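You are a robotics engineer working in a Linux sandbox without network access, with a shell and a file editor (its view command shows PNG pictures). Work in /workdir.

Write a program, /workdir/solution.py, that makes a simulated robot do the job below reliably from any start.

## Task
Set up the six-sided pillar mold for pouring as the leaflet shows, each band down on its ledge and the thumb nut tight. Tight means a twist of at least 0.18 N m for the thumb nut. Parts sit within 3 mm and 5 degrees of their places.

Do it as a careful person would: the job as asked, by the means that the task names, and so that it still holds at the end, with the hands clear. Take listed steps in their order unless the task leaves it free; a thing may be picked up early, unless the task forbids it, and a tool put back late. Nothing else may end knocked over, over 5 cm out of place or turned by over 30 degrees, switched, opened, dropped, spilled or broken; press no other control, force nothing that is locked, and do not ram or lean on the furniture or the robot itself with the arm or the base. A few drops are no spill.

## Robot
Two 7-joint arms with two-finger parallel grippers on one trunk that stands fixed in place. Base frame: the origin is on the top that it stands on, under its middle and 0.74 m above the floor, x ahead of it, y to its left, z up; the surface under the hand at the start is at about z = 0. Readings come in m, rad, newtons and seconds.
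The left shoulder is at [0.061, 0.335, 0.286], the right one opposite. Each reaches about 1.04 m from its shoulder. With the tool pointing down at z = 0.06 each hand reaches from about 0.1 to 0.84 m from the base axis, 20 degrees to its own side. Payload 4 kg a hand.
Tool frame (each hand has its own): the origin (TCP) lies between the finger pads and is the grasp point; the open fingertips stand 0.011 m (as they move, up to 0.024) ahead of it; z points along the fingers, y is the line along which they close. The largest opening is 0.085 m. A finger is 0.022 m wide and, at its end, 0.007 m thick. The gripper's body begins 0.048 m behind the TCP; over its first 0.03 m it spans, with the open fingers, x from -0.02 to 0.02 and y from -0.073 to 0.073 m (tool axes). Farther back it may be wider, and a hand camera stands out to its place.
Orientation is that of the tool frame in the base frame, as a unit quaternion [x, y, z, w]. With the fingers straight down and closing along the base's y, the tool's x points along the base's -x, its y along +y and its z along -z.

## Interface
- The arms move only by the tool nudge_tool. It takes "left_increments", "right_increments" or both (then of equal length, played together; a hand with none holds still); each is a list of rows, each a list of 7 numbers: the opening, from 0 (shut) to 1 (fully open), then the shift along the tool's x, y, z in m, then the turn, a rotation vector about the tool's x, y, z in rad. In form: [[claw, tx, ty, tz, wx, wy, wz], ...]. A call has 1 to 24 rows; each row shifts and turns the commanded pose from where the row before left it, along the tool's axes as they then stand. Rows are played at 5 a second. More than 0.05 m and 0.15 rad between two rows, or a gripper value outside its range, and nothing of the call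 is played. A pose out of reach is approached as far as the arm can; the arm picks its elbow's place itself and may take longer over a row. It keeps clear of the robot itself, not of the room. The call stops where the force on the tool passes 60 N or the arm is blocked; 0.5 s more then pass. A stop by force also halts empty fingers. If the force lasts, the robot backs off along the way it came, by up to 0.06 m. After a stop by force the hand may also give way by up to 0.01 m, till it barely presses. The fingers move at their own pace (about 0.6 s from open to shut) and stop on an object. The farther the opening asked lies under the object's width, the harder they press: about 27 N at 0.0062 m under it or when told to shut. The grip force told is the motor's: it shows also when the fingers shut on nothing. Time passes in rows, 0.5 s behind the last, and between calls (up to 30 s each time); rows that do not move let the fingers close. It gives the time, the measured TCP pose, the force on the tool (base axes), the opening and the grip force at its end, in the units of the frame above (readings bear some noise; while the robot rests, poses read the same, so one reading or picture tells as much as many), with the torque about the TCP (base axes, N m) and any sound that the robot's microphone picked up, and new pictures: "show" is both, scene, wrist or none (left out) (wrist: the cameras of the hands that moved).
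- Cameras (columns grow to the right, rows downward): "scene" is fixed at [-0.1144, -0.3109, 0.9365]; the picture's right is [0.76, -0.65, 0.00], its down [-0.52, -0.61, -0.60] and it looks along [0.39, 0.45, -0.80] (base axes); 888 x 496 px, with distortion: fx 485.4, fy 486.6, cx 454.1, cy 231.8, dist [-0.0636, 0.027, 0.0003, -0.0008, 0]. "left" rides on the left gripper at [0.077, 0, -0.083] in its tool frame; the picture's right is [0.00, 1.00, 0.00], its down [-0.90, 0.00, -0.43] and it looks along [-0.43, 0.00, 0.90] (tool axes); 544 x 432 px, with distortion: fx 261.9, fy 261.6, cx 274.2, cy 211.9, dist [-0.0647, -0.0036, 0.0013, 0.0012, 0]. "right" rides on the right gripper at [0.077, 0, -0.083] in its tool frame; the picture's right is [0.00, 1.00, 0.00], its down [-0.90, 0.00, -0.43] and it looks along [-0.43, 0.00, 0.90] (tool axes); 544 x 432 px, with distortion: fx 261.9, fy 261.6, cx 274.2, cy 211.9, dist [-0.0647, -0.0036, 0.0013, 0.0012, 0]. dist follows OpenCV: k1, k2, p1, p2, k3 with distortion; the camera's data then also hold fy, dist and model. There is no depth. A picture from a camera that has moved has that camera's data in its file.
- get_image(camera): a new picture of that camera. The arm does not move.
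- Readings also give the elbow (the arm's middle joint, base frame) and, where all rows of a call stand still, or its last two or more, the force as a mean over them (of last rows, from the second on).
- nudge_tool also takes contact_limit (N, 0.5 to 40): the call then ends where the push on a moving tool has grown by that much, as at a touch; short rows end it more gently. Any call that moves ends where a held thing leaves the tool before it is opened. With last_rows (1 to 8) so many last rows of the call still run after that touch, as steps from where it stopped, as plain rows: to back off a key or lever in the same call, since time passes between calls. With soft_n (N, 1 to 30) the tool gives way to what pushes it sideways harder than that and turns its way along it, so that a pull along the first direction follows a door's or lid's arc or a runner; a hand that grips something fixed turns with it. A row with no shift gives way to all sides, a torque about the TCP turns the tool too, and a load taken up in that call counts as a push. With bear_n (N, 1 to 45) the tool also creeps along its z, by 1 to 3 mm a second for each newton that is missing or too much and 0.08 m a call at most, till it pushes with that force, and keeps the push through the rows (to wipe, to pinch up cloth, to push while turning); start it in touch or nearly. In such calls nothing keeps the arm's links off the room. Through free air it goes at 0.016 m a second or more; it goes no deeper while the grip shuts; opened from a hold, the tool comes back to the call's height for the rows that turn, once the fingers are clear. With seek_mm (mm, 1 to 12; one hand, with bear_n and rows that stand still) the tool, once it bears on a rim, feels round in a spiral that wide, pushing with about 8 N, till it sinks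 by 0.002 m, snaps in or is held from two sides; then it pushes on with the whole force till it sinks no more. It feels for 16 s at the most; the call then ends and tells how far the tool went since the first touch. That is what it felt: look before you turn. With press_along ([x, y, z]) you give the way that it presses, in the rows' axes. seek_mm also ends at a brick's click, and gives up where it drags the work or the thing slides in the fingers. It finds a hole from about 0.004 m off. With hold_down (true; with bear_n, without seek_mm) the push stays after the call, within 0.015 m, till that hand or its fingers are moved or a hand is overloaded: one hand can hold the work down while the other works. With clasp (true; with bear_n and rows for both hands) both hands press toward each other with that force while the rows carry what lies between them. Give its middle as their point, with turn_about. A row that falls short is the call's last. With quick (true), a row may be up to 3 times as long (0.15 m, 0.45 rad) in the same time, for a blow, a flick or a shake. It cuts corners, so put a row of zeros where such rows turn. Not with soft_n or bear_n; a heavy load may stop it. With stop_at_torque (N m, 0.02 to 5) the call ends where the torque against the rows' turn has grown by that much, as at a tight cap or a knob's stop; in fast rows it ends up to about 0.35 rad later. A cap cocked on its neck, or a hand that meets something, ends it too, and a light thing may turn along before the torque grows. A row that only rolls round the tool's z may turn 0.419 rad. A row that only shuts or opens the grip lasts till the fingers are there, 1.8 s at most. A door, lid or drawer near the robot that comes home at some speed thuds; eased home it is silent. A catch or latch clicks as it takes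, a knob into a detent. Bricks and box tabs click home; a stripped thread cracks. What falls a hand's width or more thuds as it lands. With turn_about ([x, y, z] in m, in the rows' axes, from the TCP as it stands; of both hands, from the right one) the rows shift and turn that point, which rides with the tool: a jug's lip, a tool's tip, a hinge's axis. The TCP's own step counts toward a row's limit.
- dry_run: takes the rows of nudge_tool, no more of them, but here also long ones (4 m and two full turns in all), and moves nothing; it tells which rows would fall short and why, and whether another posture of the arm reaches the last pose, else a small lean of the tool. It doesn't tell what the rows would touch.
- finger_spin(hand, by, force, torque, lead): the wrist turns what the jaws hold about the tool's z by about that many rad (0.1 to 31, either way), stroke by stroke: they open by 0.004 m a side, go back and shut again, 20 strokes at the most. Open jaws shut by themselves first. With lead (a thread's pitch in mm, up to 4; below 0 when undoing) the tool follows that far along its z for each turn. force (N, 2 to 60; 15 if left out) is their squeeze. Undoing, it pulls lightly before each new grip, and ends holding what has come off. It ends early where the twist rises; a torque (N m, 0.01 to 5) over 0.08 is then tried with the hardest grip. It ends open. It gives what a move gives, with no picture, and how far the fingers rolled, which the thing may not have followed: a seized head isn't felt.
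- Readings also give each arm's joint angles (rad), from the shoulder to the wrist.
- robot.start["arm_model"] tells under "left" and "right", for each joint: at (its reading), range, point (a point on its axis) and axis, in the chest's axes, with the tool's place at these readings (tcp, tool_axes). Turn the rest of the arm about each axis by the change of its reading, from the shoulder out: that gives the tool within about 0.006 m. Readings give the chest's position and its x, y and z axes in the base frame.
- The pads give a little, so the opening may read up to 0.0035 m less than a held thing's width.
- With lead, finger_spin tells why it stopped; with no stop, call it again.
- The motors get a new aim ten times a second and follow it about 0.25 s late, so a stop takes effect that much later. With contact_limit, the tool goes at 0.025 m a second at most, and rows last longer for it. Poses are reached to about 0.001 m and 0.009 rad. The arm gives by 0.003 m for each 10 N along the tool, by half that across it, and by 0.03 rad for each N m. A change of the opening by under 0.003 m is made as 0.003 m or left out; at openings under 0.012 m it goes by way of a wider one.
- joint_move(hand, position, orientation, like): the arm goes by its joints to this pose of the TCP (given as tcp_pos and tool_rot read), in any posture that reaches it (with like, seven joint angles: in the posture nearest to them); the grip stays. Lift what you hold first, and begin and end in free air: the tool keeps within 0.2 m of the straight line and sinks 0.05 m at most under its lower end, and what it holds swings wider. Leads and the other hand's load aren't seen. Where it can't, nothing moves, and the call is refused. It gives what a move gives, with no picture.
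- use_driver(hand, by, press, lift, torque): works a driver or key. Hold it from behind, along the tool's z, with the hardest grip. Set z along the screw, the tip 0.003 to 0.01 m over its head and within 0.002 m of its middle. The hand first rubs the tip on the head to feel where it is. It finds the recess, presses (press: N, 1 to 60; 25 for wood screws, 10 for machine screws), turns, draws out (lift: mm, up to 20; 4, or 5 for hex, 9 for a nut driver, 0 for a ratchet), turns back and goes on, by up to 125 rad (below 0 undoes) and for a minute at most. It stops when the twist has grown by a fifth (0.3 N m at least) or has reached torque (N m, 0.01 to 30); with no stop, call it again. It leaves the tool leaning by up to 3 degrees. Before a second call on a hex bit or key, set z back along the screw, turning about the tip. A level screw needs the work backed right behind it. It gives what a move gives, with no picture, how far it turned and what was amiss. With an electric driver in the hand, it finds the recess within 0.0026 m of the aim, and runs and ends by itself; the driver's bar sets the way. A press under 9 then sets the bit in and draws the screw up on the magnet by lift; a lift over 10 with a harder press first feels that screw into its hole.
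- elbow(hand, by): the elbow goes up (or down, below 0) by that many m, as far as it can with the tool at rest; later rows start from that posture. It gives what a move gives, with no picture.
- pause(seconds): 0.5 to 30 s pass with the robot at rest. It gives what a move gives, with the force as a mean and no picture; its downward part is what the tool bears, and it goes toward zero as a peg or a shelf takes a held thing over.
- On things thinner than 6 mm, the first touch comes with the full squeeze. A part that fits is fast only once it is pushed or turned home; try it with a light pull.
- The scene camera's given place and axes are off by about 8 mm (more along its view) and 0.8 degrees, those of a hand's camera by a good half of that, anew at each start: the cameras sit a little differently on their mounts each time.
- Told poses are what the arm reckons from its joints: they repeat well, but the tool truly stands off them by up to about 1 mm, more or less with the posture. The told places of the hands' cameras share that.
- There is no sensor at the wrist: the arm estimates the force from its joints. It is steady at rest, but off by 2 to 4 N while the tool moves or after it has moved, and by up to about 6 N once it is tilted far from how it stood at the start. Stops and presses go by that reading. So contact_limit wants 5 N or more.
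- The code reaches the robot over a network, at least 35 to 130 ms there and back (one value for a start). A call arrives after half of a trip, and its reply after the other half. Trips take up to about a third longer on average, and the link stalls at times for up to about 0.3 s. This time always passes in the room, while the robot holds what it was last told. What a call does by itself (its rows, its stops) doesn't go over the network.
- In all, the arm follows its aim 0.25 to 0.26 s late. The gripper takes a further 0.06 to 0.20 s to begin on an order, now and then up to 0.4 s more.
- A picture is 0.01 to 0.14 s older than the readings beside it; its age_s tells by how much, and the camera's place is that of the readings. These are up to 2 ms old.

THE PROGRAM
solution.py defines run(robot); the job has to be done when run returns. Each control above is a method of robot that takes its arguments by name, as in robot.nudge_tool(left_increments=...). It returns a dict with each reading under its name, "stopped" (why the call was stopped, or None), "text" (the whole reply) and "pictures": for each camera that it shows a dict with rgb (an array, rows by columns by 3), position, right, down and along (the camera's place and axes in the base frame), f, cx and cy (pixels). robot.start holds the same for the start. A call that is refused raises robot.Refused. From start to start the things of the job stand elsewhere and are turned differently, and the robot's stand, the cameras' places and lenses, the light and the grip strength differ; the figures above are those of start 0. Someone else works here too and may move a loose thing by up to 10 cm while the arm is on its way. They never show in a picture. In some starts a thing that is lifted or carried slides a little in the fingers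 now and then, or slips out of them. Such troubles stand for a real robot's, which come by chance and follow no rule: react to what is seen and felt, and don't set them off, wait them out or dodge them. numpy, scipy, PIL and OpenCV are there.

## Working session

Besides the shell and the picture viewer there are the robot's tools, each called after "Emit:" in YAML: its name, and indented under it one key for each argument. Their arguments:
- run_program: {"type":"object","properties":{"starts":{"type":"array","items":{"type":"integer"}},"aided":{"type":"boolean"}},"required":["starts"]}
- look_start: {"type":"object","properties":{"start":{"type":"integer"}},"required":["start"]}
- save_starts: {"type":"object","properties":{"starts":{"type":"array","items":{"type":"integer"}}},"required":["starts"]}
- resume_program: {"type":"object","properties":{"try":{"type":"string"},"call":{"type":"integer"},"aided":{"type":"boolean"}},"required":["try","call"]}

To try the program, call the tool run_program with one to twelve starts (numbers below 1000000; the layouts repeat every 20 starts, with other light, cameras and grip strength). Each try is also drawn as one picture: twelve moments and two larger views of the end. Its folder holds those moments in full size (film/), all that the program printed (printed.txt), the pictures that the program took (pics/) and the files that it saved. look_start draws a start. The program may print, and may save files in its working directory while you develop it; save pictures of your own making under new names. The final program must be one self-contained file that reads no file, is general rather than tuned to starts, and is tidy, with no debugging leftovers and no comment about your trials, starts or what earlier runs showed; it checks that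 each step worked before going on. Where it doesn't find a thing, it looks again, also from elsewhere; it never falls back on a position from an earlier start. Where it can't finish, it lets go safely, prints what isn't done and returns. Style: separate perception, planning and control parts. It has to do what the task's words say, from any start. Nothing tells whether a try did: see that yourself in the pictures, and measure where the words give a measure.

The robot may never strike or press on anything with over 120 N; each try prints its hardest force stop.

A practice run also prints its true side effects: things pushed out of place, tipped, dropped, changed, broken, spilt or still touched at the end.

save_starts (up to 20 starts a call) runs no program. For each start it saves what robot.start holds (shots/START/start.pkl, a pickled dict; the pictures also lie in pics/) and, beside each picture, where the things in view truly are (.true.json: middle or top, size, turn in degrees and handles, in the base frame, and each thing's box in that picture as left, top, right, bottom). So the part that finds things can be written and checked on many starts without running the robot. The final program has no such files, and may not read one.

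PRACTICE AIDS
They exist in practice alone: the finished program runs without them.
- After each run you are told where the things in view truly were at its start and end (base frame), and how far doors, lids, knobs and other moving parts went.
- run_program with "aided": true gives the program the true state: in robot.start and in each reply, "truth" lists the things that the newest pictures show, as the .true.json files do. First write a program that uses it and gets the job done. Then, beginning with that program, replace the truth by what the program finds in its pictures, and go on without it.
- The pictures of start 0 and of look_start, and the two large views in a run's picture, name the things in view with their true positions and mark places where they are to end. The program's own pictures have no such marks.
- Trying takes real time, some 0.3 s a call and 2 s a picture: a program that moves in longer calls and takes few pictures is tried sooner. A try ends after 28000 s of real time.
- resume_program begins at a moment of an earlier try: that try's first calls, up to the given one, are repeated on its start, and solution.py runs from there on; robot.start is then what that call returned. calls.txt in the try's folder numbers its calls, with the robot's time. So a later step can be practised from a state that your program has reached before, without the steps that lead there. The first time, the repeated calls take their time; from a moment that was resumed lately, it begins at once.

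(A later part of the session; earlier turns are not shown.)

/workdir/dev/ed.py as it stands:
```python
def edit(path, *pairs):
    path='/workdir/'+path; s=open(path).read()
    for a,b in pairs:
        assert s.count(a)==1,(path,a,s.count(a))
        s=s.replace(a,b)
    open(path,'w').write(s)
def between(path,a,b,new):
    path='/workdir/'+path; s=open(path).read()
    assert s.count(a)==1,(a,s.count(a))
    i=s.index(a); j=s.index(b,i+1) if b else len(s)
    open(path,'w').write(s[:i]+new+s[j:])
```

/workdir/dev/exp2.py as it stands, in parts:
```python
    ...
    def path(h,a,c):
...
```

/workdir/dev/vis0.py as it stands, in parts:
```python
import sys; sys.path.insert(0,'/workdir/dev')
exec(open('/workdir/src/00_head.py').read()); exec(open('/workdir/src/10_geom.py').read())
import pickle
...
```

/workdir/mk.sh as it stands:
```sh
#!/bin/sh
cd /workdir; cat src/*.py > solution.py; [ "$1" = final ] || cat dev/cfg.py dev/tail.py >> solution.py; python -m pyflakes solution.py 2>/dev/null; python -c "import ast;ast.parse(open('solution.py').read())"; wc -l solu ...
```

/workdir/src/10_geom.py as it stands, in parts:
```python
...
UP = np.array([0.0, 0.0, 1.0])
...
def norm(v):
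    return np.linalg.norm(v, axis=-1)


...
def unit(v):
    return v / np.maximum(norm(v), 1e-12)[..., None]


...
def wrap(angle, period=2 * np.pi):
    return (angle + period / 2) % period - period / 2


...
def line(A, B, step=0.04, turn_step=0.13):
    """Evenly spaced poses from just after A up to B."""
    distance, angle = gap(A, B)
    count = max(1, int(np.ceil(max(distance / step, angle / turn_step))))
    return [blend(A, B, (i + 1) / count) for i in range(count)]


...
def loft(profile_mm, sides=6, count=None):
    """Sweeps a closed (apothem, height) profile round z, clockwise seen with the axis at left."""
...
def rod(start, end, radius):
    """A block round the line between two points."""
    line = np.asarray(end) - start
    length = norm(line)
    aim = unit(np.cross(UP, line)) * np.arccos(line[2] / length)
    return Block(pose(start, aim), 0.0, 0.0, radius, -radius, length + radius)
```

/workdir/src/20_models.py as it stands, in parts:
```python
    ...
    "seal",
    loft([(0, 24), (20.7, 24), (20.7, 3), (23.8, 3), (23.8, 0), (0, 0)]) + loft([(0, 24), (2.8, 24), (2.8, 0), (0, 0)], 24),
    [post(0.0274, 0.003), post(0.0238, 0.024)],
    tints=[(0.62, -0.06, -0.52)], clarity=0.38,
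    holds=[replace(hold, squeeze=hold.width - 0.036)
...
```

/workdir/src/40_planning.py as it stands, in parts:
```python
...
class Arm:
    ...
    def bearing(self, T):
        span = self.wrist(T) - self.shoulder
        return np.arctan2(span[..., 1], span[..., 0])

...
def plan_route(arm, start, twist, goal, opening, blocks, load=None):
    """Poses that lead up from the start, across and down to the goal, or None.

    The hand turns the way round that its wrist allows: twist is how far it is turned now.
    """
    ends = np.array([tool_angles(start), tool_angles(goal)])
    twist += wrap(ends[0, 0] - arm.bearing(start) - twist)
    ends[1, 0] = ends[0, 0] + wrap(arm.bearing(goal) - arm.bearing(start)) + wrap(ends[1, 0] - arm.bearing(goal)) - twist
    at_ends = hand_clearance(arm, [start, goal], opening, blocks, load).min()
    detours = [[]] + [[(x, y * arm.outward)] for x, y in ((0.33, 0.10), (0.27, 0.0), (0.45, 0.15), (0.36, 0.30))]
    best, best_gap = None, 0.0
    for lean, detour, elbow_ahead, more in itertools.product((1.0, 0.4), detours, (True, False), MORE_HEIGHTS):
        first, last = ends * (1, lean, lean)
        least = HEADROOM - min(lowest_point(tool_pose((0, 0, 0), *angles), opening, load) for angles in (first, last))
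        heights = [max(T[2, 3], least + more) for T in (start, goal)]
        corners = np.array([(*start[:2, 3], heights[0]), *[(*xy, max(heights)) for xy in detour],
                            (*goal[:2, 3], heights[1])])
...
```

```bash
cd /workdir; cat src/35_scene.py
```

```text
def nearby(point, radius):
    return point[:2] - radius, point[:2] + radius


def within(point, area):
    return np.all((area[0] < point[:2]) & (point[:2] < area[1]))


def tries_for(kind):
    """How many places have to be tried for a kind: a half shows little from above."""
    return 16 if kind is HALF else 6


class Scene:
    """What is known of the table: the leaflet, the foot, the parts built into it and the loose ones."""

    TABLE = ((-0.08, -0.62), (0.96, 0.62))

    def __init__(self):
        self.mounts = {"left": Mount(), "right": Mount()}
        self.calibrated = False
        self.leaflet = self.foot = None
        self.foot_yaw = 0.0
        self.built = []     # their poses are in the foot's frame
        self.loose = []

    @property
    def mold(self):
        return [self.foot] + [Thing(part.kind, self.foot.T @ part.T) for part in self.built] if self.foot else []

    @property
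    def screens(self):
        return [self.leaflet] if self.leaflet else []

    @property
    def things(self):
        return self.screens + self.mold + self.loose

    @property
    def pin_tip(self):
        """In the foot's frame."""
        return apply(self.built[0].T, (0, 0, 0.128))

    def loose_of(self, kind):
        return [thing for thing in self.loose if thing.kind is kind]

    @contextmanager
    def supposing(self, gone, added):
        """For a while, some loose parts are taken to be gone and others to be there."""
        loose, self.loose = self.loose, [thing for thing in self.loose if thing not in gone] + added
        try:
            yield
        finally:
            self.loose = loose

    def others(self, thing):
        """Whatever is near enough to hide some of a thing."""
        return [other for other in self.things if other is not thing
                and (other is self.leaflet or norm(other.middle - thing.middle) < 0.17)]

    def fit(self, pictures, thing, span):
        """Fits a thing on the table to the pictures, moving it by up to span (mm). Returns its sightings."""
        others = self.others(thing)
        size = norm(np.ptp(thing.kind.solid.triangles, axis=(0, 1))[:2])
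        freedom = Freedom(thing, (span, span, 0, 0, 0, 10), shift(*thing.middle))
        step = max(1.0, span / 6)
        counts = (round(span / step),) * 2 + (0, 0, 0, 4)
        freedom.sweep(sight(pictures, thing, others), (step, step, 0, 0, 0, step * 2 * MM / size / DEG), counts)
        sightings = sight(pictures, thing, others)
        refine(sightings, [freedom])
        return sightings

    def likeness(self, pictures, thing):
        """How well the colour at a thing's place fits it, from 0 to 1."""
        others = self.others(thing)
        tints = [tint for tint in (picture.tint(thing, others) for picture in pictures) if tint is not None]
        if not tints:
            return 0.0
        leeway = 0.08 + 0.45 * norm(thing.kind.tints[0][:2])
        off = (np.median(tints, axis=0) - thing.kind.tints) / (leeway, leeway, 0.7)
        return 1 / (1 + (norm(off).min() / 1.3) ** 4)

    def weigh(self, pictures, thing, span):
        """Fits a thing, and tells how well its outline and its colour show: enough from 1 on."""
        sightings = self.fit(pictures, thing, span)
        return agreement(sightings) / thing.clarity * self.likeness([s.picture for s in sightings], thing)

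    def overlaps(self, thing):
        points = apply(thing.T, thing.kind.solid.sample(0.01)[0])
        return any(norm((other.middle - thing.middle)[:2]) < 0.026
                   or any(np.mean(block.distance(points) < -3 * MM) > 0.1 for block in other.blocks)
                   for other in self.others(thing))

    def best_of(self, pictures, kind, places, span=4.0, least=1.0):
        """The thing at the place where the pictures show it best, or None."""
        def rated(poses):
            things = [thing for thing in (Thing(kind, T) for T in poses) if not self.overlaps(thing)]
            return [(-self.weigh(pictures, thing, span) * (not self.overlaps(thing)), thing) for thing in things]

        options = sorted(rated(places), key=cost_of)
        options += rated(thing.T @ turn(yaw) for _, thing in options[:2] for yaw in kind.mistakes)
        return min(options + [(-least, None)], key=cost_of)[1]

    def find_leaflet(self, pictures):
        places = TopView(pictures, self.TABLE, 0.008).places_of_leaflet(3)
        self.leaflet = self.best_of(pictures, LEAFLET, places, 24)

    def forget_foot(self):
        if self.foot:
            self.foot_yaw, self.foot = yaw_of(self.foot.T), None

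    def find_foot(self, pictures):
        """Finds the foot anew; what is built into it keeps about the turn that it had."""
        self.forget_foot()
        for T in TopView(pictures, self.TABLE, 0.005, self.screens).places_of(FOOT, np.eye(4), 3):
            clearest = sorted(pictures, key=lambda picture: -Sighting(picture, Thing(FOOT, T)).weights.sum())
            for picture in clearest[:4]:
                self.foot = self.foot or self.best_of([picture], FOOT, [T], 12)
        if self.foot:
            self.foot.T = self.foot.T @ turn(SIXTH * round((self.foot_yaw - yaw_of(self.foot.T)) / SIXTH))

    def calibrate(self, pictures):
        """Finds how the cameras sit on the hands, from how the foot and the parts show in many pictures."""
        usable = []
        for picture in pictures:
            seen = Thing(FOOT, self.foot.T)
            sightings = sight([picture], seen, self.screens)
            Freedom(seen, np.ones(6)).sweep(sightings, (1.5, 1.5, 0, 0, 0, 2), (13, 13, 0, 0, 0, 1))
            if agreement(sightings) > FOOT.clarity:
                picture.T = shift(*self.foot.T[:3, 3] - seen.T[:3, 3]) @ picture.T
                usable.append(picture)
        self.adjust(usable, [self.foot], (3, 3, 2.5, 2))
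        self.adjust(usable, [self.foot])
        self.calibrated = True

    def adjust(self, pictures, things, radii=(2, 1.5, 1.5)):
        """Fits things, the cameras' mounts and the pictures' poses all together."""
        freedoms = [Freedom(thing, (20, 20, 0, 0, 0, 10)) for thing in things] + [wobble(p) for p in pictures]
        freedoms += [Freedom(mount, (4, 4, 6, 0.5, 0.5, 0.5), CAMERA_MOUNT, CAMERA_MOUNT)
                     for mount in self.mounts.values()]
        refine([s for thing in things for s in sight(pictures, thing, self.others(thing))], freedoms, radii)

    def find_standing(self, pictures, kinds):
        """Adds a loose part of each kind that stands upright on the table, the clearest kinds first."""
        view = TopView(pictures, self.TABLE, 0.002, self.screens)
        for kind in sorted(kinds, key=lambda kind: -kind.clarity):
            thing = self.best_of(pictures, kind, view.places_of(kind, np.eye(4), tries_for(kind)))
            self.loose += [thing] if thing else []

    def lean(self, pictures, thing):
        """Fits a part that may lean on something in any way. Returns its sightings."""
        others, random = self.others(thing), np.random.default_rng(0)
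        for width, scale in ((3.0, 1.0), (3.0, 0.8), (2.0, 0.6), (1.2, 0.3), (0.6, 0.15)):
            sightings = sight([picture.blurred(width) for picture in pictures], thing, others)
            for pivot in [*apply(thing.T, random.choice(thing.kind.solid.corners, 2)), thing.middle]:
                freedom = Freedom(thing, scale * np.array([4, 4, 4, 9, 9, 6]), shift(*pivot))
                freedom.climb(sightings, random.normal(size=(250, 6)) * random.uniform(0.1, 1, (250, 6)))
        if thing.kind.reversible and thing.T[2, 2] < 0:
            thing.T = thing.T @ pose(2 * thing.kind.solid.middle, (np.pi, 0, 0))
        sightings = sight(pictures, thing, others)
        refine(sightings, [Freedom(thing, (2, 2, 2, 3, 3, 3), shift(*thing.middle))])
        return sightings

    def places_of_fallen(self, pictures, kind, area):
        """Where a fallen part may have come to rest: on the table, on the foot, or on the mold's axis."""
        view = TopView(pictures, area, max(0.002, kind.solid.size / 45), self.screens)
        upright, *lying = kind.rests
        places = view.places_of(kind, upright, tries_for(kind))
        places += [T for rest in lying for T in view.places_of(kind, rest, 3)]
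        places += [T for prop in kind.props for T in view.places_of(kind, prop, 1)]
        if within(self.foot.middle, area):
            places += [T for height in (0.013, 0.028) for T in view.places_of(kind, shift(z=height), 2)]
            places += [self.foot.T @ shift(z=height) for height in np.arange(0.017, kind.entry + 0.003, 0.0125)]
        return places

    def find_fallen(self, pictures, kind, area):
        """What may be a part of this kind that stands, lies or leans in any way, the likeliest first."""
        pictures = [picture.without(self.things) for picture in pictures]

        def rated(T, leaning=False):
            thing = Thing(kind, T)
            sightings = self.lean(pictures, thing) if leaning else self.fit(pictures, thing, 4)
            likeness = self.likeness(pictures, thing)
            blur = 0.1 + np.mean([picture.unexplained(thing, self.others(thing)) for picture in pictures])
            return -evidence(sightings) * likeness / blur / (1 + 0.15 * leaning), thing, agreement(sightings) * likeness

        options = sorted(map(rated, self.places_of_fallen(pictures, kind, area)), key=cost_of)
        options += [rated(shift(*thing.middle) @ turn(np.pi) @ shift(*-thing.middle) @ thing.T)
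                    for _, thing, _ in options[:2]]
        options += [rated(thing.T, leaning=True) for _, thing, _ in sorted(options, key=cost_of)[:6]]
        options += [rated(thing.T @ turn(yaw), leaning=lean_of(thing.T) > DEG)
                    for _, thing, _ in sorted(options, key=cost_of)[:1] for yaw in kind.mistakes]
        found = []
        for _, thing, merit in sorted(options, key=cost_of):
            if merit > FAINT and all(norm(thing.middle - other.middle) > 0.05 for other in found):
                found.append(thing)
        return found

    def drop_strays(self, pictures, area):
        """Takes the loose parts in an area that no longer show at their places off the list."""
        self.loose = [thing for thing in self.loose
                      if not within(thing.middle, area) or self.still_there(pictures, thing, 1.0)]

    def track(self, pictures, thing):
        """Updates the pose of a thing whose outline still shows at its place. Returns whether it does."""
        before = thing.T
        options = [(-1.15 * thing.clarity, before)]
        for yaw in (0.0, *thing.kind.mistakes):
            thing.T = before @ turn(yaw)
            merit = agreement(self.fit(pictures, thing, 6))
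            options.append((-merit + 0.05 * bool(yaw), thing.T))
        thing.T = min(options, key=cost_of)[1]
        return thing.T is not before

    def still_there(self, pictures, thing, margin):
        """Whether a thing's outline shows at its place, by a margin over the least that would do."""
        before = thing.T
        merit = agreement(self.fit(pictures, thing, 3))
        thing.T = before
        return merit >= margin * thing.clarity

    def look_for(self, pictures, thing):
        """Updates the pose of a loose part that shows at its place, or clearly near it. Returns whether it does."""
        if not self.still_there(pictures, thing, 1.5):
            with self.supposing([thing], []):
                bare = [picture.without(self.things) for picture in pictures]
                view = TopView(bare, nearby(thing.middle, 0.16), 0.002, self.screens)
                rest = shift(*-(thing.middle if quarter_turns(thing.T) else thing.T[:3, 3])[:2]) @ thing.T
                moved = self.best_of(bare, thing.kind, view.places_of(thing.kind, rest, tries_for(thing.kind)),
                                     least=1.25)
            if moved:
                thing.T = moved.T
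                return True
        return self.track(pictures, thing)

    def check_round(self, picture, thing):
        """Follows the loose parts near a thing that are no longer where they were."""
        for other in self.loose:
            if other is not thing and norm(other.middle - thing.middle) < 0.25:
                if not self.still_there([picture], other, 1.0):
                    self.look_for([picture], other)

    def track_load(self, picture, load):
        """Updates how a part sits between the fingers, if it still shows there."""
        before, pivot = load.T, shift(z=fingertip(load.hold.width) - PAD_DEPTH)
        refine(sight([picture], load), [Freedom(load, (2, 0.5, 1, 0.7, 4, 1.5), pivot)])
        for _ in range(3):
            steady, merit = load.T, agreement(sight([picture], load))
            freedom = Freedom(load, np.ones(6), pivot)
            freedom.sweep(sight([picture], load), (1, 0, 1.5, 0, 1.5, 0), (6, 0, 8, 0, 12, 0))
            freedom.sweep(sight([picture], load), (0.3, 0.3, 0.5, 0, 0.4, 0), (2, 2, 2, 0, 2, 0))
            refine(sight([picture], load), [Freedom(load, (4, 0.5, 6, 0.7, 6, 3), pivot)], (2.5,) * 3 + (1.5,) * 4)
            if agreement(sight([picture], load)) < merit + 0.045 + 0.005 * gap(steady, load.T)[1] / DEG:
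                load.T = steady
                break
        if agreement(sight([picture], load)) < 0.8 * load.kind.clarity:
            load.T = before
        return load.T is not before

    def check_halves(self, pictures):
        """Whether the halves that were built in still show. If not, they and all later parts count no longer."""
        mold, count = self.mold, len(self.built)
        for part, thing in zip(list(self.built), mold[1:]):
            sightings = sight(pictures, thing, mold + self.loose) if part.kind is HALF else []
            if sum(s.weights.sum() for s in sightings) > 180 and agreement(sightings) < 0.8 * FAINT:
                self.built = [each for each in self.built if each.kind in (PIN, SEAL, HALF) and each is not part]
        return len(self.built) == count

    def find_on_mold(self, pictures, kind, seat):
        """A part on the mold's axis, at its seat or above it, as the pictures show it best; or None."""
        others, best, best_merit = self.others(self.foot) + [self.foot], None, FAINT
        for rise in np.arange(0, kind.entry - kind.seat + 0.005, 0.008):
            part = Thing(kind, self.foot.T @ shift(z=rise) @ seat)
            freedom = Freedom(part, (1, 1, 5, 2, 2, 4), shift(*part.T[:3, 3]))
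            freedom.sweep(sight(pictures, part, others), (0, 0, 1, 0, 0, 3), (0, 0, 4, 0, 0, 2))
            refine(sight(pictures, part, others), [freedom])
            merit = agreement(sight(pictures, part, others))
            if merit > best_merit:
                best, best_merit = part, merit
        return best
```

```bash
cd /workdir; export OMP_NUM_THREADS=1; cat > /tmp/e1.py <<'E'
import sys; sys.path.insert(0,'dev')
from ed import edit
edit('src/20_models.py',
("""    loft([(0, 24), (20.7, 24), (20.7, 3), (23.8, 3), (23.8, 0), (0, 0)]) + loft([(0, 24), (2.8, 24), (2.8, 0), (0, 0)], 24),
""","""    loft([(0, 24), (20.7, 24), (20.7, 3), (23.8, 3), (23.8, 0), (0, 0)])
    + loft([(0, 24), (2.8, 24), (2.8, 0), (0, 0)], 24),
"""))
edit('src/40_planning.py',
("""    ends[1, 0] = ends[0, 0] + wrap(arm.bearing(goal) - arm.bearing(start)) + wrap(ends[1, 0] - arm.bearing(goal)) - twist
""","""    swing = wrap(arm.bearing(goal) - arm.bearing(start))
    ends[1, 0] = ends[0, 0] + swing + wrap(ends[1, 0] - arm.bearing(goal)) - twist
"""))
edit('src/10_geom.py',
("""    line = np.asarray(end) - start
    length = norm(line)
    aim = unit(np.cross(UP, line)) * np.arccos(line[2] / length)
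""","""    span = np.asarray(end) - start
    length = norm(span)
    aim = unit(np.cross(UP, span)) * np.arccos(span[2] / length)
"""))
E
python /tmp/e1.py; awk 'length>120{print FILENAME": "FNR}' src/*.py
echo '_DROPS = {k: 0.3 for k in range(8)}; _UNTIL = 9; _SEED = 0; _STATE = None' > dev/cfg.py; ./mk.sh; df -h /workdir | tail -1; free -m
```

```text
2406 solution.py
/dev/vda        252G  9.8G   72G  12% /
               total        used        free      shared  buff/cache   available
Mem:            3984         379        3515          13         327        3605
Swap:              0           0           0
```

Emit:
run_program:
  starts: [226,227,228,229,230,231,232,233]
  aided: true

```text
start 226: the program ran to its end; ended at 1344 s after 662 calls; force stops 0; side effects: none; picture: runs/050_start226/film.png
truly, at the start (base frame, m): mold foot middle [0.548, -0.172, 0.015], turned -54.0 degrees; wick pin middle [0.346, -0.17, 0.064], turned 143.0 degrees; mold seal middle [0.376, 0.087, 0.012], turned -176.0 degrees; mold half middle [0.264, 0.015, 0.055], turned -33.0 degrees; mold half middle [0.273, 0.098, 0.055], turned 173.0 degrees; wide band middle [0.541, 0.081, 0.008], turned -167.0 degrees; narrow band middle [0.687, -0.01, 0.008], turned -118.0 degrees; centering cap middle [0.373, 0.003, 0.008], turned 108.0 degrees; thumb nut middle [0.687, -0.172, 0.01], turned 132.0 degrees; leaflet middle [0.495, 0.265, 0.133], turned -1.0 degrees
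truly, at the end (base frame, m): mold foot middle [0.548, -0.172, 0.015], turned -54.0 degrees; wick pin middle [0.548, -0.172, 0.078], turned 123.0 degrees; mold seal middle [0.548, -0.172, 0.029], turned 4.0 degrees; mold half middle [0.56, -0.164, 0.075], turned -55.0 degrees; mold half middle [0.536, -0.18, 0.075], turned 125.0 degrees; wide band middle [0.548, -0.172, 0.05], turned -115.0 degrees; narrow band middle [0.548, -0.172, 0.104], turned 125.0 degrees; centering cap middle [0.548, -0.172, 0.127], turned -175.0 degrees; thumb nut middle [0.548, -0.172, 0.145], turned 49.0 degrees; pillar candle middle [0.33, 0.79, 0.211], turned 114.0 degrees; fall candle middle [0.292, 0.585, 0.084], turned 9.0 degrees; fall candle middle [0.434, 0.587, 0.084], turned -6.0 degrees; pillar candle middle [0.44, 0.79, 0.196], turned -50.0 degrees; fall candle middle [0.15, 0.588, 0.084], turned -8.0 degrees; fall candle middle [0.576, 0.585, 0.084], turned 0.0 degrees; pillar candle middle [0.55, 0.79, 0.181], turned -130.0 degrees
#106 Test drop seal 9 16 [ 0.492 -0.085  0.217]
#106 Setback: test drop.
#107 Setback: the seal is not in the hand.
#340 Test drop wide band 3 15 [0.539 0.082 0.213]
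#340 Setback: test drop.
#341 Setback: the wide band is not in the hand.
#417 Test drop narrow band 10 14 [ 0.548 -0.172  0.213]
#417 Setback: test drop.
#418 Setback: the narrow band is not in the hand.
#525 Test drop thumb nut 4 15 [ 0.671 -0.174  0.215]
#525 Setback: test drop.
#526 Setback: the thumb nut is not in the hand.
#655 Twist on the nut: 0.43 N m.
#662 The mold is set up.

start 227: the program ran to its end; ended at 1317 s after 429 calls; force stops 0; side effects: none; picture: runs/050_start227/film.png
truly, at the start (base frame, m): mold foot middle [0.199, 0.222, 0.015], turned -172.0 degrees; wick pin middle [0.292, 0.341, 0.064], turned -88.0 degrees; mold seal middle [0.275, 0.485, 0.012], turned -97.0 degrees; mold half middle [0.385, 0.275, 0.055], turned 105.0 degrees; mold half middle [0.463, 0.332, 0.055], turned -43.0 degrees; wide band middle [0.26, 0.03, 0.008], turned 172.0 degrees; narrow band middle [0.185, -0.059, 0.008], turned -170.0 degrees; centering cap middle [0.391, 0.171, 0.008], turned -157.0 degrees; thumb nut middle [0.384, -0.11, 0.01], turned -136.0 degrees; leaflet middle [0.573, 0.059, 0.133], turned -92.0 degrees
truly, at the end (base frame, m): mold foot middle [0.199, 0.222, 0.015], turned -172.0 degrees; wick pin middle [0.199, 0.222, 0.078], turned -51.0 degrees; mold seal middle [-0.014, 0.086, 0.022], turned -108.0 degrees; mold half middle [0.385, 0.275, 0.055], turned 105.0 degrees; mold half middle [0.463, 0.332, 0.055], turned -43.0 degrees; wide band middle [0.26, 0.03, 0.008], turned 172.0 degrees; narrow band middle [0.185, -0.059, 0.008], turned -170.0 degrees; centering cap middle [0.391, 0.171, 0.008], turned -157.0 degrees; thumb nut middle [0.384, -0.11, 0.01], turned -136.0 degrees
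#110 Test drop seal 15 19 [0.244 0.187 0.2  ]
#110 Setback: test drop.
#111 Setback: the seal is not in the hand.
#188 Setback: the seal is out of the hands' reach.
#206 Setback: the seal is out of the hands' reach.
#221 Leaving out a view: the left hand did not get to its place.
#227 Setback: the seal is out of the hands' reach.
#246 Setback: the seal is out of the hands' reach.
#261 Leaving out a view: the left hand did not get to its place.
#267 Setback: the seal is out of the hands' reach.
#284 Setback: the seal is out of the hands' reach.
#300 Leaving out a view: the left hand did not get to its place.
#307 Setback: the seal is out of the hands' reach.
#323 Leaving out a view: the left hand did not get to its place.
#329 Setback: the seal is out of the hands' reach.
#348 Setback: the seal is out of the hands' reach.
#363 Leaving out a view: the left hand did not get to its place.
#369 Setback: the seal is out of the hands' reach.
#388 Setback: the seal is out of the hands' reach.
#405 Setback: the seal is out of the hands' reach.
#420 Leaving out a view: the left hand did not get to its place.
#426 Giving up: the seal could not be built in.
#429 Not done: seal, mold half, mold half, wide band, narrow band, centering cap, thumb nut

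start 228: the program ran to its end; ended at 1886 s after 814 calls; force stops 0; side effects: none; picture: runs/050_start228/film.png
truly, at the start (base frame, m): mold foot middle [0.244, -0.095, 0.015], turned 86.0 degrees; wick pin middle [0.065, 0.139, 0.064], turned -151.0 degrees; mold seal middle [0.108, 0.036, 0.012], turned 154.0 degrees; mold half middle [0.338, 0.053, 0.055], turned -164.0 degrees; mold half middle [0.249, 0.062, 0.055], turned 107.0 degrees; wide band middle [0.179, -0.37, 0.008], turned -143.0 degrees; narrow band middle [0.184, -0.258, 0.008], turned 175.0 degrees; centering cap middle [0.301, -0.387, 0.008], turned -50.0 degrees; thumb nut middle [0.087, -0.052, 0.01], turned 93.0 degrees; leaflet middle [0.5, -0.099, 0.133], turned -91.0 degrees; fall candle middle [0.837, -0.034, 0.084], turned -96.0 degrees; fall candle middle [0.835, 0.108, 0.084], turned -81.0 degrees; fall candle middle [0.835, -0.176, 0.084], turned -90.0 degrees
truly, at the end (base frame, m): mold foot middle [0.244, -0.095, 0.015], turned 86.0 degrees; mold half middle [0.251, -0.108, 0.075], turned -155.0 degrees; mold half middle [0.239, -0.082, 0.075], turned 25.0 degrees; wide band middle [0.244, -0.095, 0.05], turned 145.0 degrees; narrow band middle [0.245, -0.095, 0.104], turned -35.0 degrees; centering cap middle [0.244, -0.095, 0.127], turned 85.0 degrees; thumb nut middle [0.244, -0.095, 0.145], turned -93.0 degrees
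#69 Test drop wick pin 3 16 [0.084 0.113 0.219]
#69 Setback: test drop.
#71 Setback: the wick pin is not in the hand.
#101 Setback: the fingers met something above the wick pin.
#127 Setback: the left hand did not get to its place.
#266 Test drop mold half 12 23 [ 0.255 -0.017  0.211]
#266 Setback: test drop.
#267 Setback: the mold half is not in the hand.
#456 Test drop wide band 13 30 [ 0.355 -0.032  0.163]
#456 Setback: test drop.
#458 Setback: the wide band is not in the hand.
#544 Test drop narrow band 16 33 [0.297 0.02  0.386]
#544 Setback: test drop.
#545 Setback: the narrow band is not in the hand.
#619 Test drop centering cap 10 16 [ 0.256 -0.16   0.213]
#619 Setback: test drop.
#620 Setback: the centering cap is not in the hand.
#806 Twist on the nut: 0.38 N m.
#814 The mold is set up.

start 229: the program ran to its end; ended at 1446 s after 641 calls; force stops 0; side effects: none; picture: runs/050_start229/film.png
truly, at the start (base frame, m): mold foot middle [0.361, -0.003, 0.015], turned 15.0 degrees; wick pin middle [0.212, 0.071, 0.064], turned 43.0 degrees; mold seal middle [0.226, -0.041, 0.012], turned 86.0 degrees; mold half middle [0.187, 0.169, 0.055], turned -139.0 degrees; mold half middle [0.456, 0.238, 0.055], turned 7.0 degrees; wide band middle [0.257, -0.374, 0.008], turned -112.0 degrees; narrow band middle [0.238, -0.211, 0.008], turned -119.0 degrees; centering cap middle [0.398, -0.364, 0.008], turned 24.0 degrees; thumb nut middle [0.36, -0.226, 0.01], turned 44.0 degrees; leaflet middle [0.607, -0.077, 0.133], turned -96.0 degrees
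truly, at the end (base frame, m): mold foot middle [0.361, -0.003, 0.015], turned 15.0 degrees; wick pin middle [0.361, -0.003, 0.078], turned 73.0 degrees; mold half middle [0.351, -0.013, 0.075], turned 134.0 degrees; mold half middle [0.372, 0.006, 0.075], turned -46.0 degrees; wide band middle [0.361, -0.003, 0.05], turned -106.0 degrees; narrow band middle [0.361, -0.003, 0.104], turned -166.0 degrees; centering cap middle [0.361, -0.003, 0.127], turned -46.0 degrees; thumb nut middle [0.361, -0.003, 0.145], turned 20.0 degrees
#73 Test drop wick pin 7 12 [ 0.362 -0.002  0.219]
#73 Setback: test drop.
#75 Setback: the wick pin is not in the hand.
#152 Setback: the right hand did not get to its place.
#300 Test drop mold half 10 11 [0.356 0.015 0.211]
#300 Setback: test drop.
#301 Setback: the mold half is not in the hand.
#505 Test drop narrow band 8 17 [ 0.3   -0.106  0.213]
#505 Setback: test drop.
#506 Setback: the narrow band is not in the hand.
#633 Twist on the nut: 0.28 N m.
#641 The mold is set up.

start 230: the program ran to its end; ended at 1421 s after 639 calls; force stops 0; side effects: none; picture: runs/050_start230/film.png
truly, at the start (base frame, m): mold foot middle [0.19, -0.077, 0.015], turned -85.0 degrees; wick pin middle [0.436, 0.091, 0.064], turned 94.0 degrees; mold seal middle [0.181, 0.15, 0.012], turned 29.0 degrees; mold half middle [0.322, 0.216, 0.055], turned -110.0 degrees; mold half middle [0.208, 0.294, 0.055], turned 118.0 degrees; wide band middle [0.343, -0.415, 0.008], turned 113.0 degrees; narrow band middle [0.404, -0.233, 0.008], turned 44.0 degrees; centering cap middle [0.423, -0.069, 0.008], turned 110.0 degrees; thumb nut middle [0.305, 0.059, 0.01], turned -69.0 degrees; leaflet middle [0.607, -0.003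, 0.133], turned -94.0 degrees
truly, at the end (base frame, m): mold foot middle [0.19, -0.077, 0.015], turned -85.0 degrees; mold half middle [0.184, -0.09, 0.075], turned 154.0 degrees; mold half middle [0.196, -0.064, 0.075], turned -26.0 degrees; wide band middle [0.19, -0.077, 0.05], turned 94.0 degrees; narrow band middle [0.19, -0.077, 0.104], turned -147.0 degrees; centering cap middle [0.19, -0.077, 0.127], turned 34.0 degrees; thumb nut middle [0.19, -0.077, 0.145], turned 31.0 degrees
#168 Test drop mold half 5 16 [0.289 0.147 0.211]
#168 Setback: test drop.
#169 Setback: the mold half is not in the hand.
#401 Test drop centering cap 19 26 [ 0.226 -0.076  0.212]
#401 Setback: test drop.
#402 Setback: the centering cap is not in the hand.
#630 Twist on the nut: 0.39 N m.
#639 The mold is set up.

start 231: the program ran to its end; ended at 894 s after 438 calls; force stops 1, the hardest at 60 N; side effects: none; picture: runs/050_start231/film.png
truly, at the start (base frame, m): mold foot middle [0.537, -0.048, 0.015], turned -4.0 degrees; wick pin middle [0.713, 0.176, 0.064], turned -154.0 degrees; mold seal middle [0.807, 0.062, 0.012], turned -122.0 degrees; mold half middle [0.605, 0.228, 0.055], turned 34.0 degrees; mold half middle [0.542, 0.108, 0.055], turned 154.0 degrees; wide band middle [0.412, 0.274, 0.008], turned 81.0 degrees; narrow band middle [0.41, 0.106, 0.008], turned 18.0 degrees; centering cap middle [0.192, -0.039, 0.008], turned 67.0 degrees; thumb nut middle [0.137, 0.039, 0.01], turned -47.0 degrees; leaflet middle [0.621, -0.241, 0.133], turned 176.0 degrees; fall candle middle [0.566, -0.587, 0.084], turned 174.0 degrees; fall candle middle [0.424, -0.585, 0.084], turned -180.0 degrees; fall candle middle [0.708, -0.585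, 0.084], turned -171.0 degrees
truly, at the end (base frame, m): mold foot middle [0.537, -0.048, 0.015], turned -4.0 degrees; wick pin middle [0.537, -0.048, 0.078], turned 177.0 degrees; mold seal middle [0.537, -0.048, 0.029], turned 177.0 degrees; mold half middle [0.549, -0.056, 0.075], turned -123.0 degrees; mold half middle [0.525, -0.04, 0.075], turned 57.0 degrees; wide band middle [0.537, -0.048, 0.05], turned 177.0 degrees; narrow band middle [0.41, 0.106, 0.008], turned 18.0 degrees; centering cap middle [0.192, -0.039, 0.008], turned 67.0 degrees; thumb nut middle [0.137, 0.039, 0.01], turned -47.0 degrees; fall candle middle [0.282, -0.585, 0.084], turned -173.0 degrees; fall candle middle [0.424, -0.585, 0.084], turned -180.0 degrees; pillar candle middle [0.45, -0.79, 0.181], turned 50.0 degrees; fall candle middle [0.14, -0.577, 0.084], turned -176.0 degrees; fall candle middle [0.566, -0.587, 0.084], turned 174.0 degrees; pillar candle middle [0.56, -0.79, 0.196], turned 130.0 degrees; display riser middle [0.495, -0.79, 0.088], turned -180.0 degrees
#103 Test drop seal 2 16 [0.767 0.078 0.182]
#103 Setback: test drop.
#104 Setback: the seal is not in the hand.
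#271 Test drop wide band 19 20 [ 0.538 -0.047  0.164]
#271 Setback: test drop.
#273 Setback: the wide band is not in the hand.
#437 Giving up: the wide band could not be built in.
#438 Not done: wide band, narrow band, centering cap, thumb nut

start 232: the program ran to its end; ended at 2873 s after 1602 calls; force stops 0; side effects: none; picture: runs/050_start232/film.png
truly, at the start (base frame, m): mold foot middle [0.315, 0.08, 0.015], turned 166.0 degrees; wick pin middle [0.138, 0.248, 0.064], turned -85.0 degrees; mold seal middle [0.392, 0.248, 0.012], turned -110.0 degrees; mold half middle [0.459, 0.069, 0.055], turned 115.0 degrees; mold half middle [0.307, 0.378, 0.055], turned -51.0 degrees; wide band middle [0.265, 0.281, 0.008], turned -13.0 degrees; narrow band middle [0.262, -0.183, 0.008], turned 153.0 degrees; centering cap middle [0.463, -0.156, 0.008], turned -105.0 degrees; thumb nut middle [0.295, -0.311, 0.01], turned 149.0 degrees; leaflet middle [0.617, 0.098, 0.133], turned -89.0 degrees
truly, at the end (base frame, m): mold foot middle [0.314, 0.08, 0.015], turned 166.0 degrees; wick pin middle [0.314, 0.08, 0.078], turned -73.0 degrees; mold seal middle [0.314, 0.079, 0.029], turned -134.0 degrees; mold half middle [0.352, -0.078, 0.055], turned 0.0 degrees; mold half middle [0.324, 0.07, 0.075], turned -134.0 degrees; wide band middle [0.265, 0.281, 0.008], turned -13.0 degrees; narrow band middle [0.262, -0.183, 0.008], turned 153.0 degrees; centering cap middle [0.463, -0.156, 0.008], turned -105.0 degrees; thumb nut middle [0.295, -0.311, 0.01], turned 149.0 degrees
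#107 Test drop seal 4 13 [0.378 0.221 0.217]
#107 Setback: test drop.
#108 Setback: the seal is not in the hand.
#238 Test drop mold half 17 19 [0.326 0.069 0.211]
#238 Setback: test drop.
#239 Setback: the mold half is not in the hand.
#244 Setback: a half has come out of the mold.
#266 Setback: the mold half is out of the hands' reach.
#297 Setback: the mold half is not where it was.
#435 Setback: a half has come out of the mold.
#468 Setback: the left hand has no free way.
#618 Setback: the mold half does not go in.
#766 Setback: the mold half does not go in.
#805 Setback: the mold half is not in the hand.
#953 Setback: the mold half does not go in.
#1104 Setback: the mold half does not go in.
#1257 Setback: the mold half does not go in.
#1409 Setback: the mold half does not go in.
#1561 Setback: the mold half does not go in.
#1595 Giving up: the mold half could not be built in.
#1602 Not done: mold half, wide band, narrow band, centering cap, thumb nut

start 233: the program ran to its end; ended at 2078 s after 914 calls; force stops 0; side effects: hm pin was dropped, not set down; hm half2 was dropped, not set down; hm nut was dropped, not set down; picture: runs/050_start233/film.png
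truly, at the start (base frame, m): mold foot middle [0.345, -0.025, 0.015], turned -13.0 degrees; wick pin middle [0.366, 0.098, 0.064], turned -164.0 degrees; mold seal middle [0.255, 0.104, 0.012], turned -140.0 degrees; mold half middle [0.19, 0.003, 0.055], turned 49.0 degrees; mold half middle [0.378, 0.349, 0.055], turned 124.0 degrees; wide band middle [0.187, -0.182, 0.008], turned 82.0 degrees; narrow band middle [0.412, -0.314, 0.008], turned -99.0 degrees; centering cap middle [0.318, -0.172, 0.008], turned -87.0 degrees; thumb nut middle [0.457, -0.221, 0.01], turned -8.0 degrees; leaflet middle [0.592, 0.042, 0.133], turned -88.0 degrees
truly, at the end (base frame, m): mold foot middle [0.345, -0.025, 0.015], turned -13.0 degrees; wick pin middle [0.345, -0.025, 0.078], turned -135.0 degrees; mold half middle [0.331, -0.029, 0.075], turned 106.0 degrees; mold half middle [0.359, -0.021, 0.075], turned -74.0 degrees; wide band middle [0.345, -0.025, 0.05], turned 106.0 degrees; narrow band middle [0.345, -0.025, 0.104], turned 166.0 degrees; centering cap middle [0.345, -0.025, 0.127], turned -74.0 degrees; thumb nut middle [0.345, -0.025, 0.145], turned -164.0 degrees
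#71 Test drop wick pin 6 12 [ 0.349 -0.     0.219]
#71 Setback: test drop.
#72 Setback: the wick pin is not in the hand.
#110 Setback: the left hand has no free way.
#112 Setback: the wick pin is not in the hand.
#185 Setback: the right hand was stopped: stopped in row 20 (right hand): the held thing left the tool; the commanded pose is now the measured one.
#187 Setback: the wick pin is not in the hand.
#219 Setback: the wick pin is not between the fingers as it should be.
#251 Setback: the wick pin is not between the fingers as it should be.
#312 Leaving out a view: the left hand did not get to its place.
#475 Test drop mold half 14 34 [0.377 0.192 0.261]
#475 Setback: test drop.
#476 Setback: the mold half is not in the hand.
#625 Test drop narrow band 13 20 [ 0.361 -0.092  0.213]
#625 Setback: test drop.
#626 Setback: the narrow band is not in the hand.
#742 Test drop thumb nut 12 14 [ 0.346 -0.025  0.166]
#742 Setback: test drop.
#743 Setback: the thumb nut is not in the hand.
#906 Twist on the nut: 0.34 N m.
#913 The mold is set up.
```

```bash
cd /workdir; sed -n '/Test drop wide/,$p' runs/050_start231/log.txt | cut -c1-200 | head -120
```

```text
> #271 Test drop wide band 19 20 [ 0.538 -0.047  0.164]
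> #271 Setback: test drop.
> #273 Setback: the wide band is not in the hand.
   #274 grip 0.0125 -> 0.0127 F 0.0
   #279 track foot True [537.6 -48.2] -3.9 agr 0.56
   #288 found wide band 4  []
   #317 found wide band 14  []
   #347 found wide band 14  []
   #377 found wide band 14  []
   #407 found wide band 14  []
   #437 found wide band 14  []
> #437 Giving up: the wide band could not be built in.
> #438 Not done: wide band, narrow band, centering cap, thumb nut
peak MB 349 cpu 181.16574
```

View /workdir/runs/050_start231/film.png

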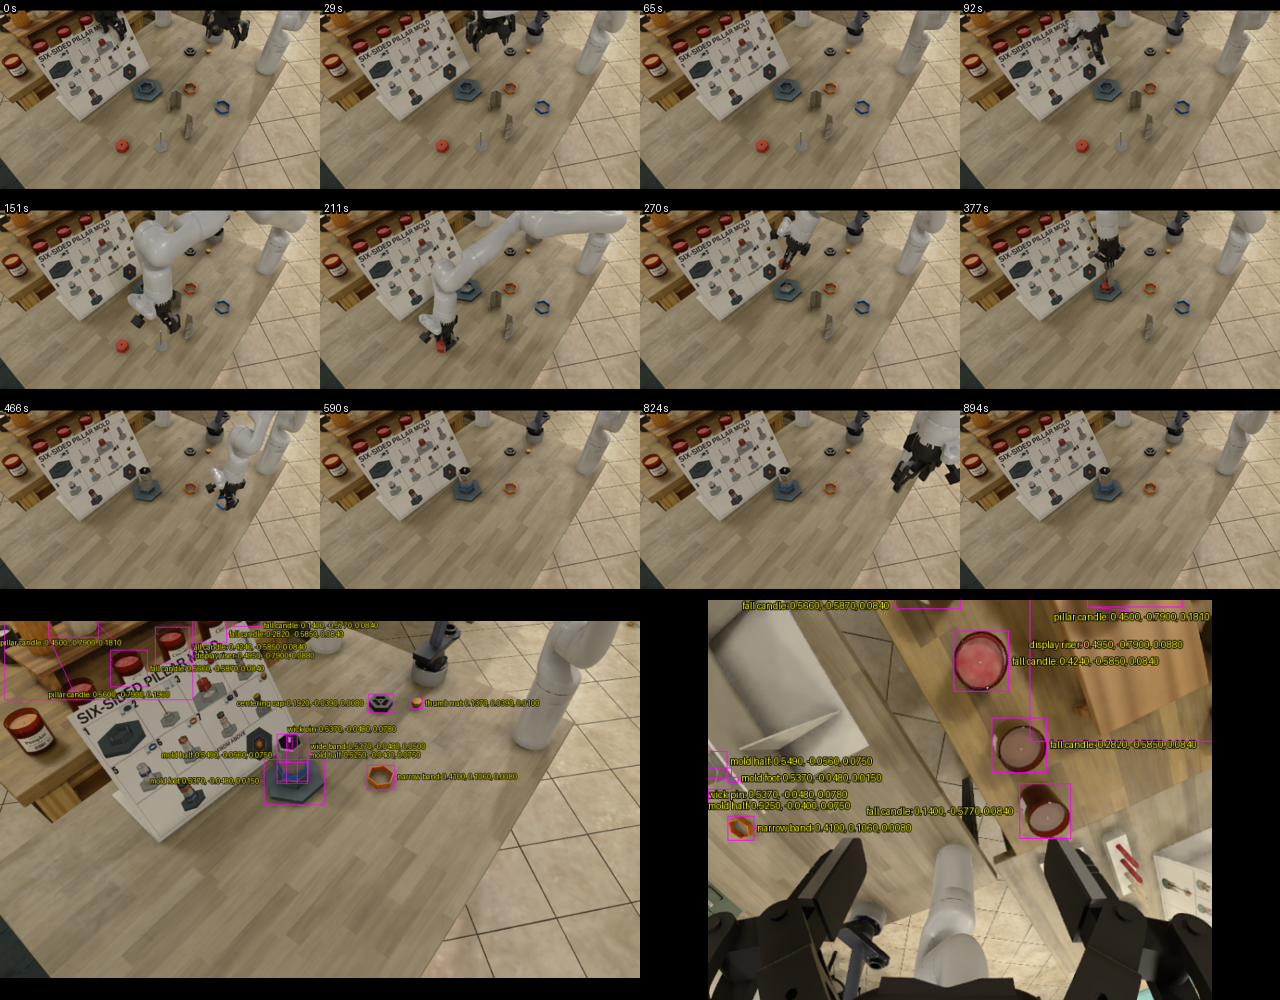

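```bash
cd /workdir; grep -n "stopped:" runs/050_start231/log.txt | cut -c1-260; cat dev/t30.py; cat dev/show.py; sed -n '/Test drop seal/,/Test drop wide/p' runs/050_start231/log.txt | cut -c1-170 | head -70
```

```text
53:   #172 nudge_tool stopped: stopped in row 12 (left hand): the force on the tool passed its limit at 60 N (the readings are from after the stop); the commanded pose is now the measured one [-0.6  1.3  0.3]
# find_fallen on shots lo..hi of a run: RUN lo hi kind radius x y
import sys; a=sys.argv; sys.argv=a[:1]
exec(open('/workdir/dev/t21.py').read())
S=[s for s in pickle.load(open(glob.glob(f'/workdir/runs/{a[1]}*/shots.pkl')[0],'rb')) if int(a[2])<=s['call']<=int(a[3])]
sc,pl,s,_=scene_at(a[1],int(a[2])); k=K[a[4]]; ps=[Picture(s,s['tcp'],Mount(s['mount']),s['opening']) for s in S]
t0=time.time(); F=sc.find_fallen(ps,k,nearby(np.array(a[6:8],float),float(a[5])) if len(a)>5 else sc.TABLE)
print(len(ps),sc.dbg,[(t.middle.round(3),round(lean_of(t.T)/DEG)) for t in F],time.time()-t0)
if F: sheet([cv2.resize(draw(p,F[:1],2,others=sc.things)[0],None,fx=.7,fy=.7) for p in ps[:4]],2,'/workdir/dev/o.png')
exec(open('/workdir/dev/load.py').read())
S=pickle.load(open(glob.glob(f'/workdir/runs/{sys.argv[1]}*/shots.pkl')[0],'rb'))
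K={k.name:k for k in NAMES.values()}
ims=[]
for c in map(int,sys.argv[2:]):
    s=min(S,key=lambda s:abs(s['call']-c))
    p=Picture(s,s['tcp'],Mount(s['mount']),s['opening'])
    th=[Thing(K[n],T,K[n].holds[0] if h else None) for n,T,h in s['scene']]
    im,_=draw(p,th,2); cv2.putText(im,'%d %s'%(s['call'],s['tag'][-28:]),(5,20),0,0.7,(0,0,255),2)
    ims.append(im if len(sys.argv)<5 else cv2.resize(im,None,fx=0.6,fy=0.6,interpolation=cv2.INTER_AREA))
sheet(ims,min(len(ims),2 if len(ims)<5 else 3),'/workdir/dev/o.png')
> #103 Test drop seal 2 16 [0.767 0.078 0.182]
> #103 Setback: test drop.
> #104 Setback: the seal is not in the hand.
   #112 found seal 4  [(array([0.84 , 0.106, 0.012]), 0)]
   #122 found seal 3  [(array([0.839, 0.105, 0.012]), 0)]
   #122 grasp ('left', 'seal', array([0.   , 0.   , 0.014]), True, 0.004, array([  6., -24.,  -0.]), array([0.833, 0.104, 0.028]))
   #124 track seal True [838.6 105.3] -173.4 agr 0.74
   #125 grip 0.0652 -> 0.0652 F 0.0
   #127 track seal True [838.2 105.1] -173.3 agr 0.75
   #127 track seal True [838.2 105.2] -173.4 agr 0.80
   #132 feel left [ 0.1 -0.2 -0.1] F [-1.1 -0.5 -1.2]
   #133 grip 0.0360 -> 0.0395 F 8.3
   #135 load seal True agr 0.70 open 0.0391 drift [0. 0. 0.] [0. 0. 0.]
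   #137 load seal True agr 0.69 open 0.0391 drift [-0.   0.1  0.2] [-0.1  0.3  0.1]
   #137 track foot True [537.2 -47.2] -3.6 agr 0.58
   #139 feel left [ 0.  -0.4 -0.1] F [ 0.2 -0.9 -1.4]
   #140 load seal True agr 0.67 open 0.0391 drift [-0.1  0.1  0.3] [-0.1  0.5  0. ]
   #140 track foot True [537.3 -47.4] -3.7 agr 0.56
   #145 feel left [ 0.8 -0.6  3.1] F [-1.8  1.1  4. ]
   #146 grip 0.0594 -> 0.0600 F 0.1
   #150 track foot True [537.  -48.5] -3.7 agr 0.55
   #151 grip 0.0125 -> 0.0120 F 0.1
   #162 track foot True [537.1 -47.5] -3.3 agr 0.49
   #163 grip 0.0125 -> 0.0123 F 0.0
   #170 bear (25, 0.0012) z 0.0758 [-7.4  7.7 23.7]
   #171 bear (32, 0.0018) z 0.0753 [-10.1   9.9  31.7]
   #172 nudge_tool stopped: stopped in row 12 (left hand): the force on the tool passed its limit at 60 N (the readings are from after the stop); the commanded pose is no
   #172 bear (40, 0.0022) z 0.0675 [-0.6  1.3  0.3]
   #178 track foot True [537.3 -47.7] -3.8 agr 0.58
> #178 seal: [-0.5  0.3 -0.3] mm [ 0.6 -1.2  0.1]
   #178 grasp ('left', 'mold half', array([0.   , 0.022, 0.101]), True, 0.004, array([-26.,   0.,   0.]), array([0.538, 0.101, 0.118]))
   #180 track mold half True [548.  120.9] 154.0 agr 0.47
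   #181 grip 0.0270 -> 0.0268 F 0.1
   #183 track mold half True [547.8 121.1] 154.0 agr 0.50
   #183 track mold half True [547.9 121. ] 154.0 agr 0.50
   #188 feel left [-0.3 -0.5  0.1] F [-0.1  0.4  0.1]
   #193 grip 0.0000 -> 0.0029 F 27.7
   #195 load mold half True agr 0.56 open 0.0029 drift [0. 0. 0.] [0. 0. 0.]
   #197 load mold half True agr 0.57 open 0.0029 drift [-0.1  0.2 -0.1] [-0.   0.  -0.5]
   #197 track foot True [538.  -48.3] -3.5 agr 0.59
   #198 feel left [-0.7  0.7 -0.4] F [-0.4 -0.3 -1.2]
   #199 load mold half True agr 0.51 open 0.0029 drift [0.  0.2 7.5] [-0.1  0.2 -0.6]
   #199 track foot True [537.5 -47.8] -3.9 agr 0.54
   #204 feel left [0.4 0.3 0.1] F [-0.4  0.5 -0.7]
   #205 feel left [ 0.1 -0.3 -0.4] F [-0.8 -0.2 -1.9]
   #206 feel left [0.1 0.2 1.9] F [0.2 1.1 0.8]
   #207 grip 0.0136 -> 0.0141 F 0.0
   #212 track foot True [537.4 -47.8] -3.9 agr 0.51
> #212 mold half: [-0.5 -0.2  0.7] mm [ 0.1 -0.1 -0.2]
   #212 grasp ('left', 'mold half', array([0.   , 0.022, 0.101]), True, 0.004, array([33., -0.,  0.]), array([0.602, 0.236, 0.118]))
   #214 track mold half True [613.2 216.1] 33.6 agr 0.51
   #215 grip 0.0270 -> 0.0268 F 0.0
   #217 track mold half True [613.  216.2] 33.5 agr 0.55
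   #217 track mold half True [613.  216.1] 33.6 agr 0.55
   #222 feel left [ 0.2  0.4 -0.2] F [-0.4 -0.9  0.2]
   #227 grip 0.0000 -> 0.0029 F 27.3
   #229 load mold half True agr 0.53 open 0.0029 drift [0. 0. 0.] [0. 0. 0.]
   #232 load mold half True agr 0.44 open 0.0029 drift [ 1.1 -0.1  3.5] [0.1 0.5 0.4]
   #232 track foot True [537.4 -47.8] -3.8 agr 0.56
   #237 feel left [-0.  -0.9 -0.2] F [-0.3  0.4 -0.2]
   #238 load mold half True agr 0.46 open 0.0029 drift [ 0.9 -0.2  3. ] [0.1 0.2 0.5]
   #238 track foot True [536.9 -47.5] -3.3 agr 0.52
   #243 feel left [-0.2  0.2 -0.5] F [-0.3  0.  -1.6]
   #244 feel left [-0.1 -0.3  0.3] F [-0.8  0.4 -1.3]
   #245 feel left [ 0.3 -0.3  3.1] F [-0.4 -1.2  3.6]
   #246 grip 0.0136 -> 0.0141 F 0.1
   #251 track foot True [537.8 -47.7] -3.8 agr 0.45
> #251 mold half: [0.4 0.2 1. ] mm [0.2 0.1 0.7]
   #251 grasp ('left', 'wide band', array([0.   , 0.   , 0.009]), True, 0.004, array([-39.,   0.,  -0.]), array([0.412, 0.276, 0.023]))
   #253 track wide band True [412.  274.7] 20.7 agr 0.79
```

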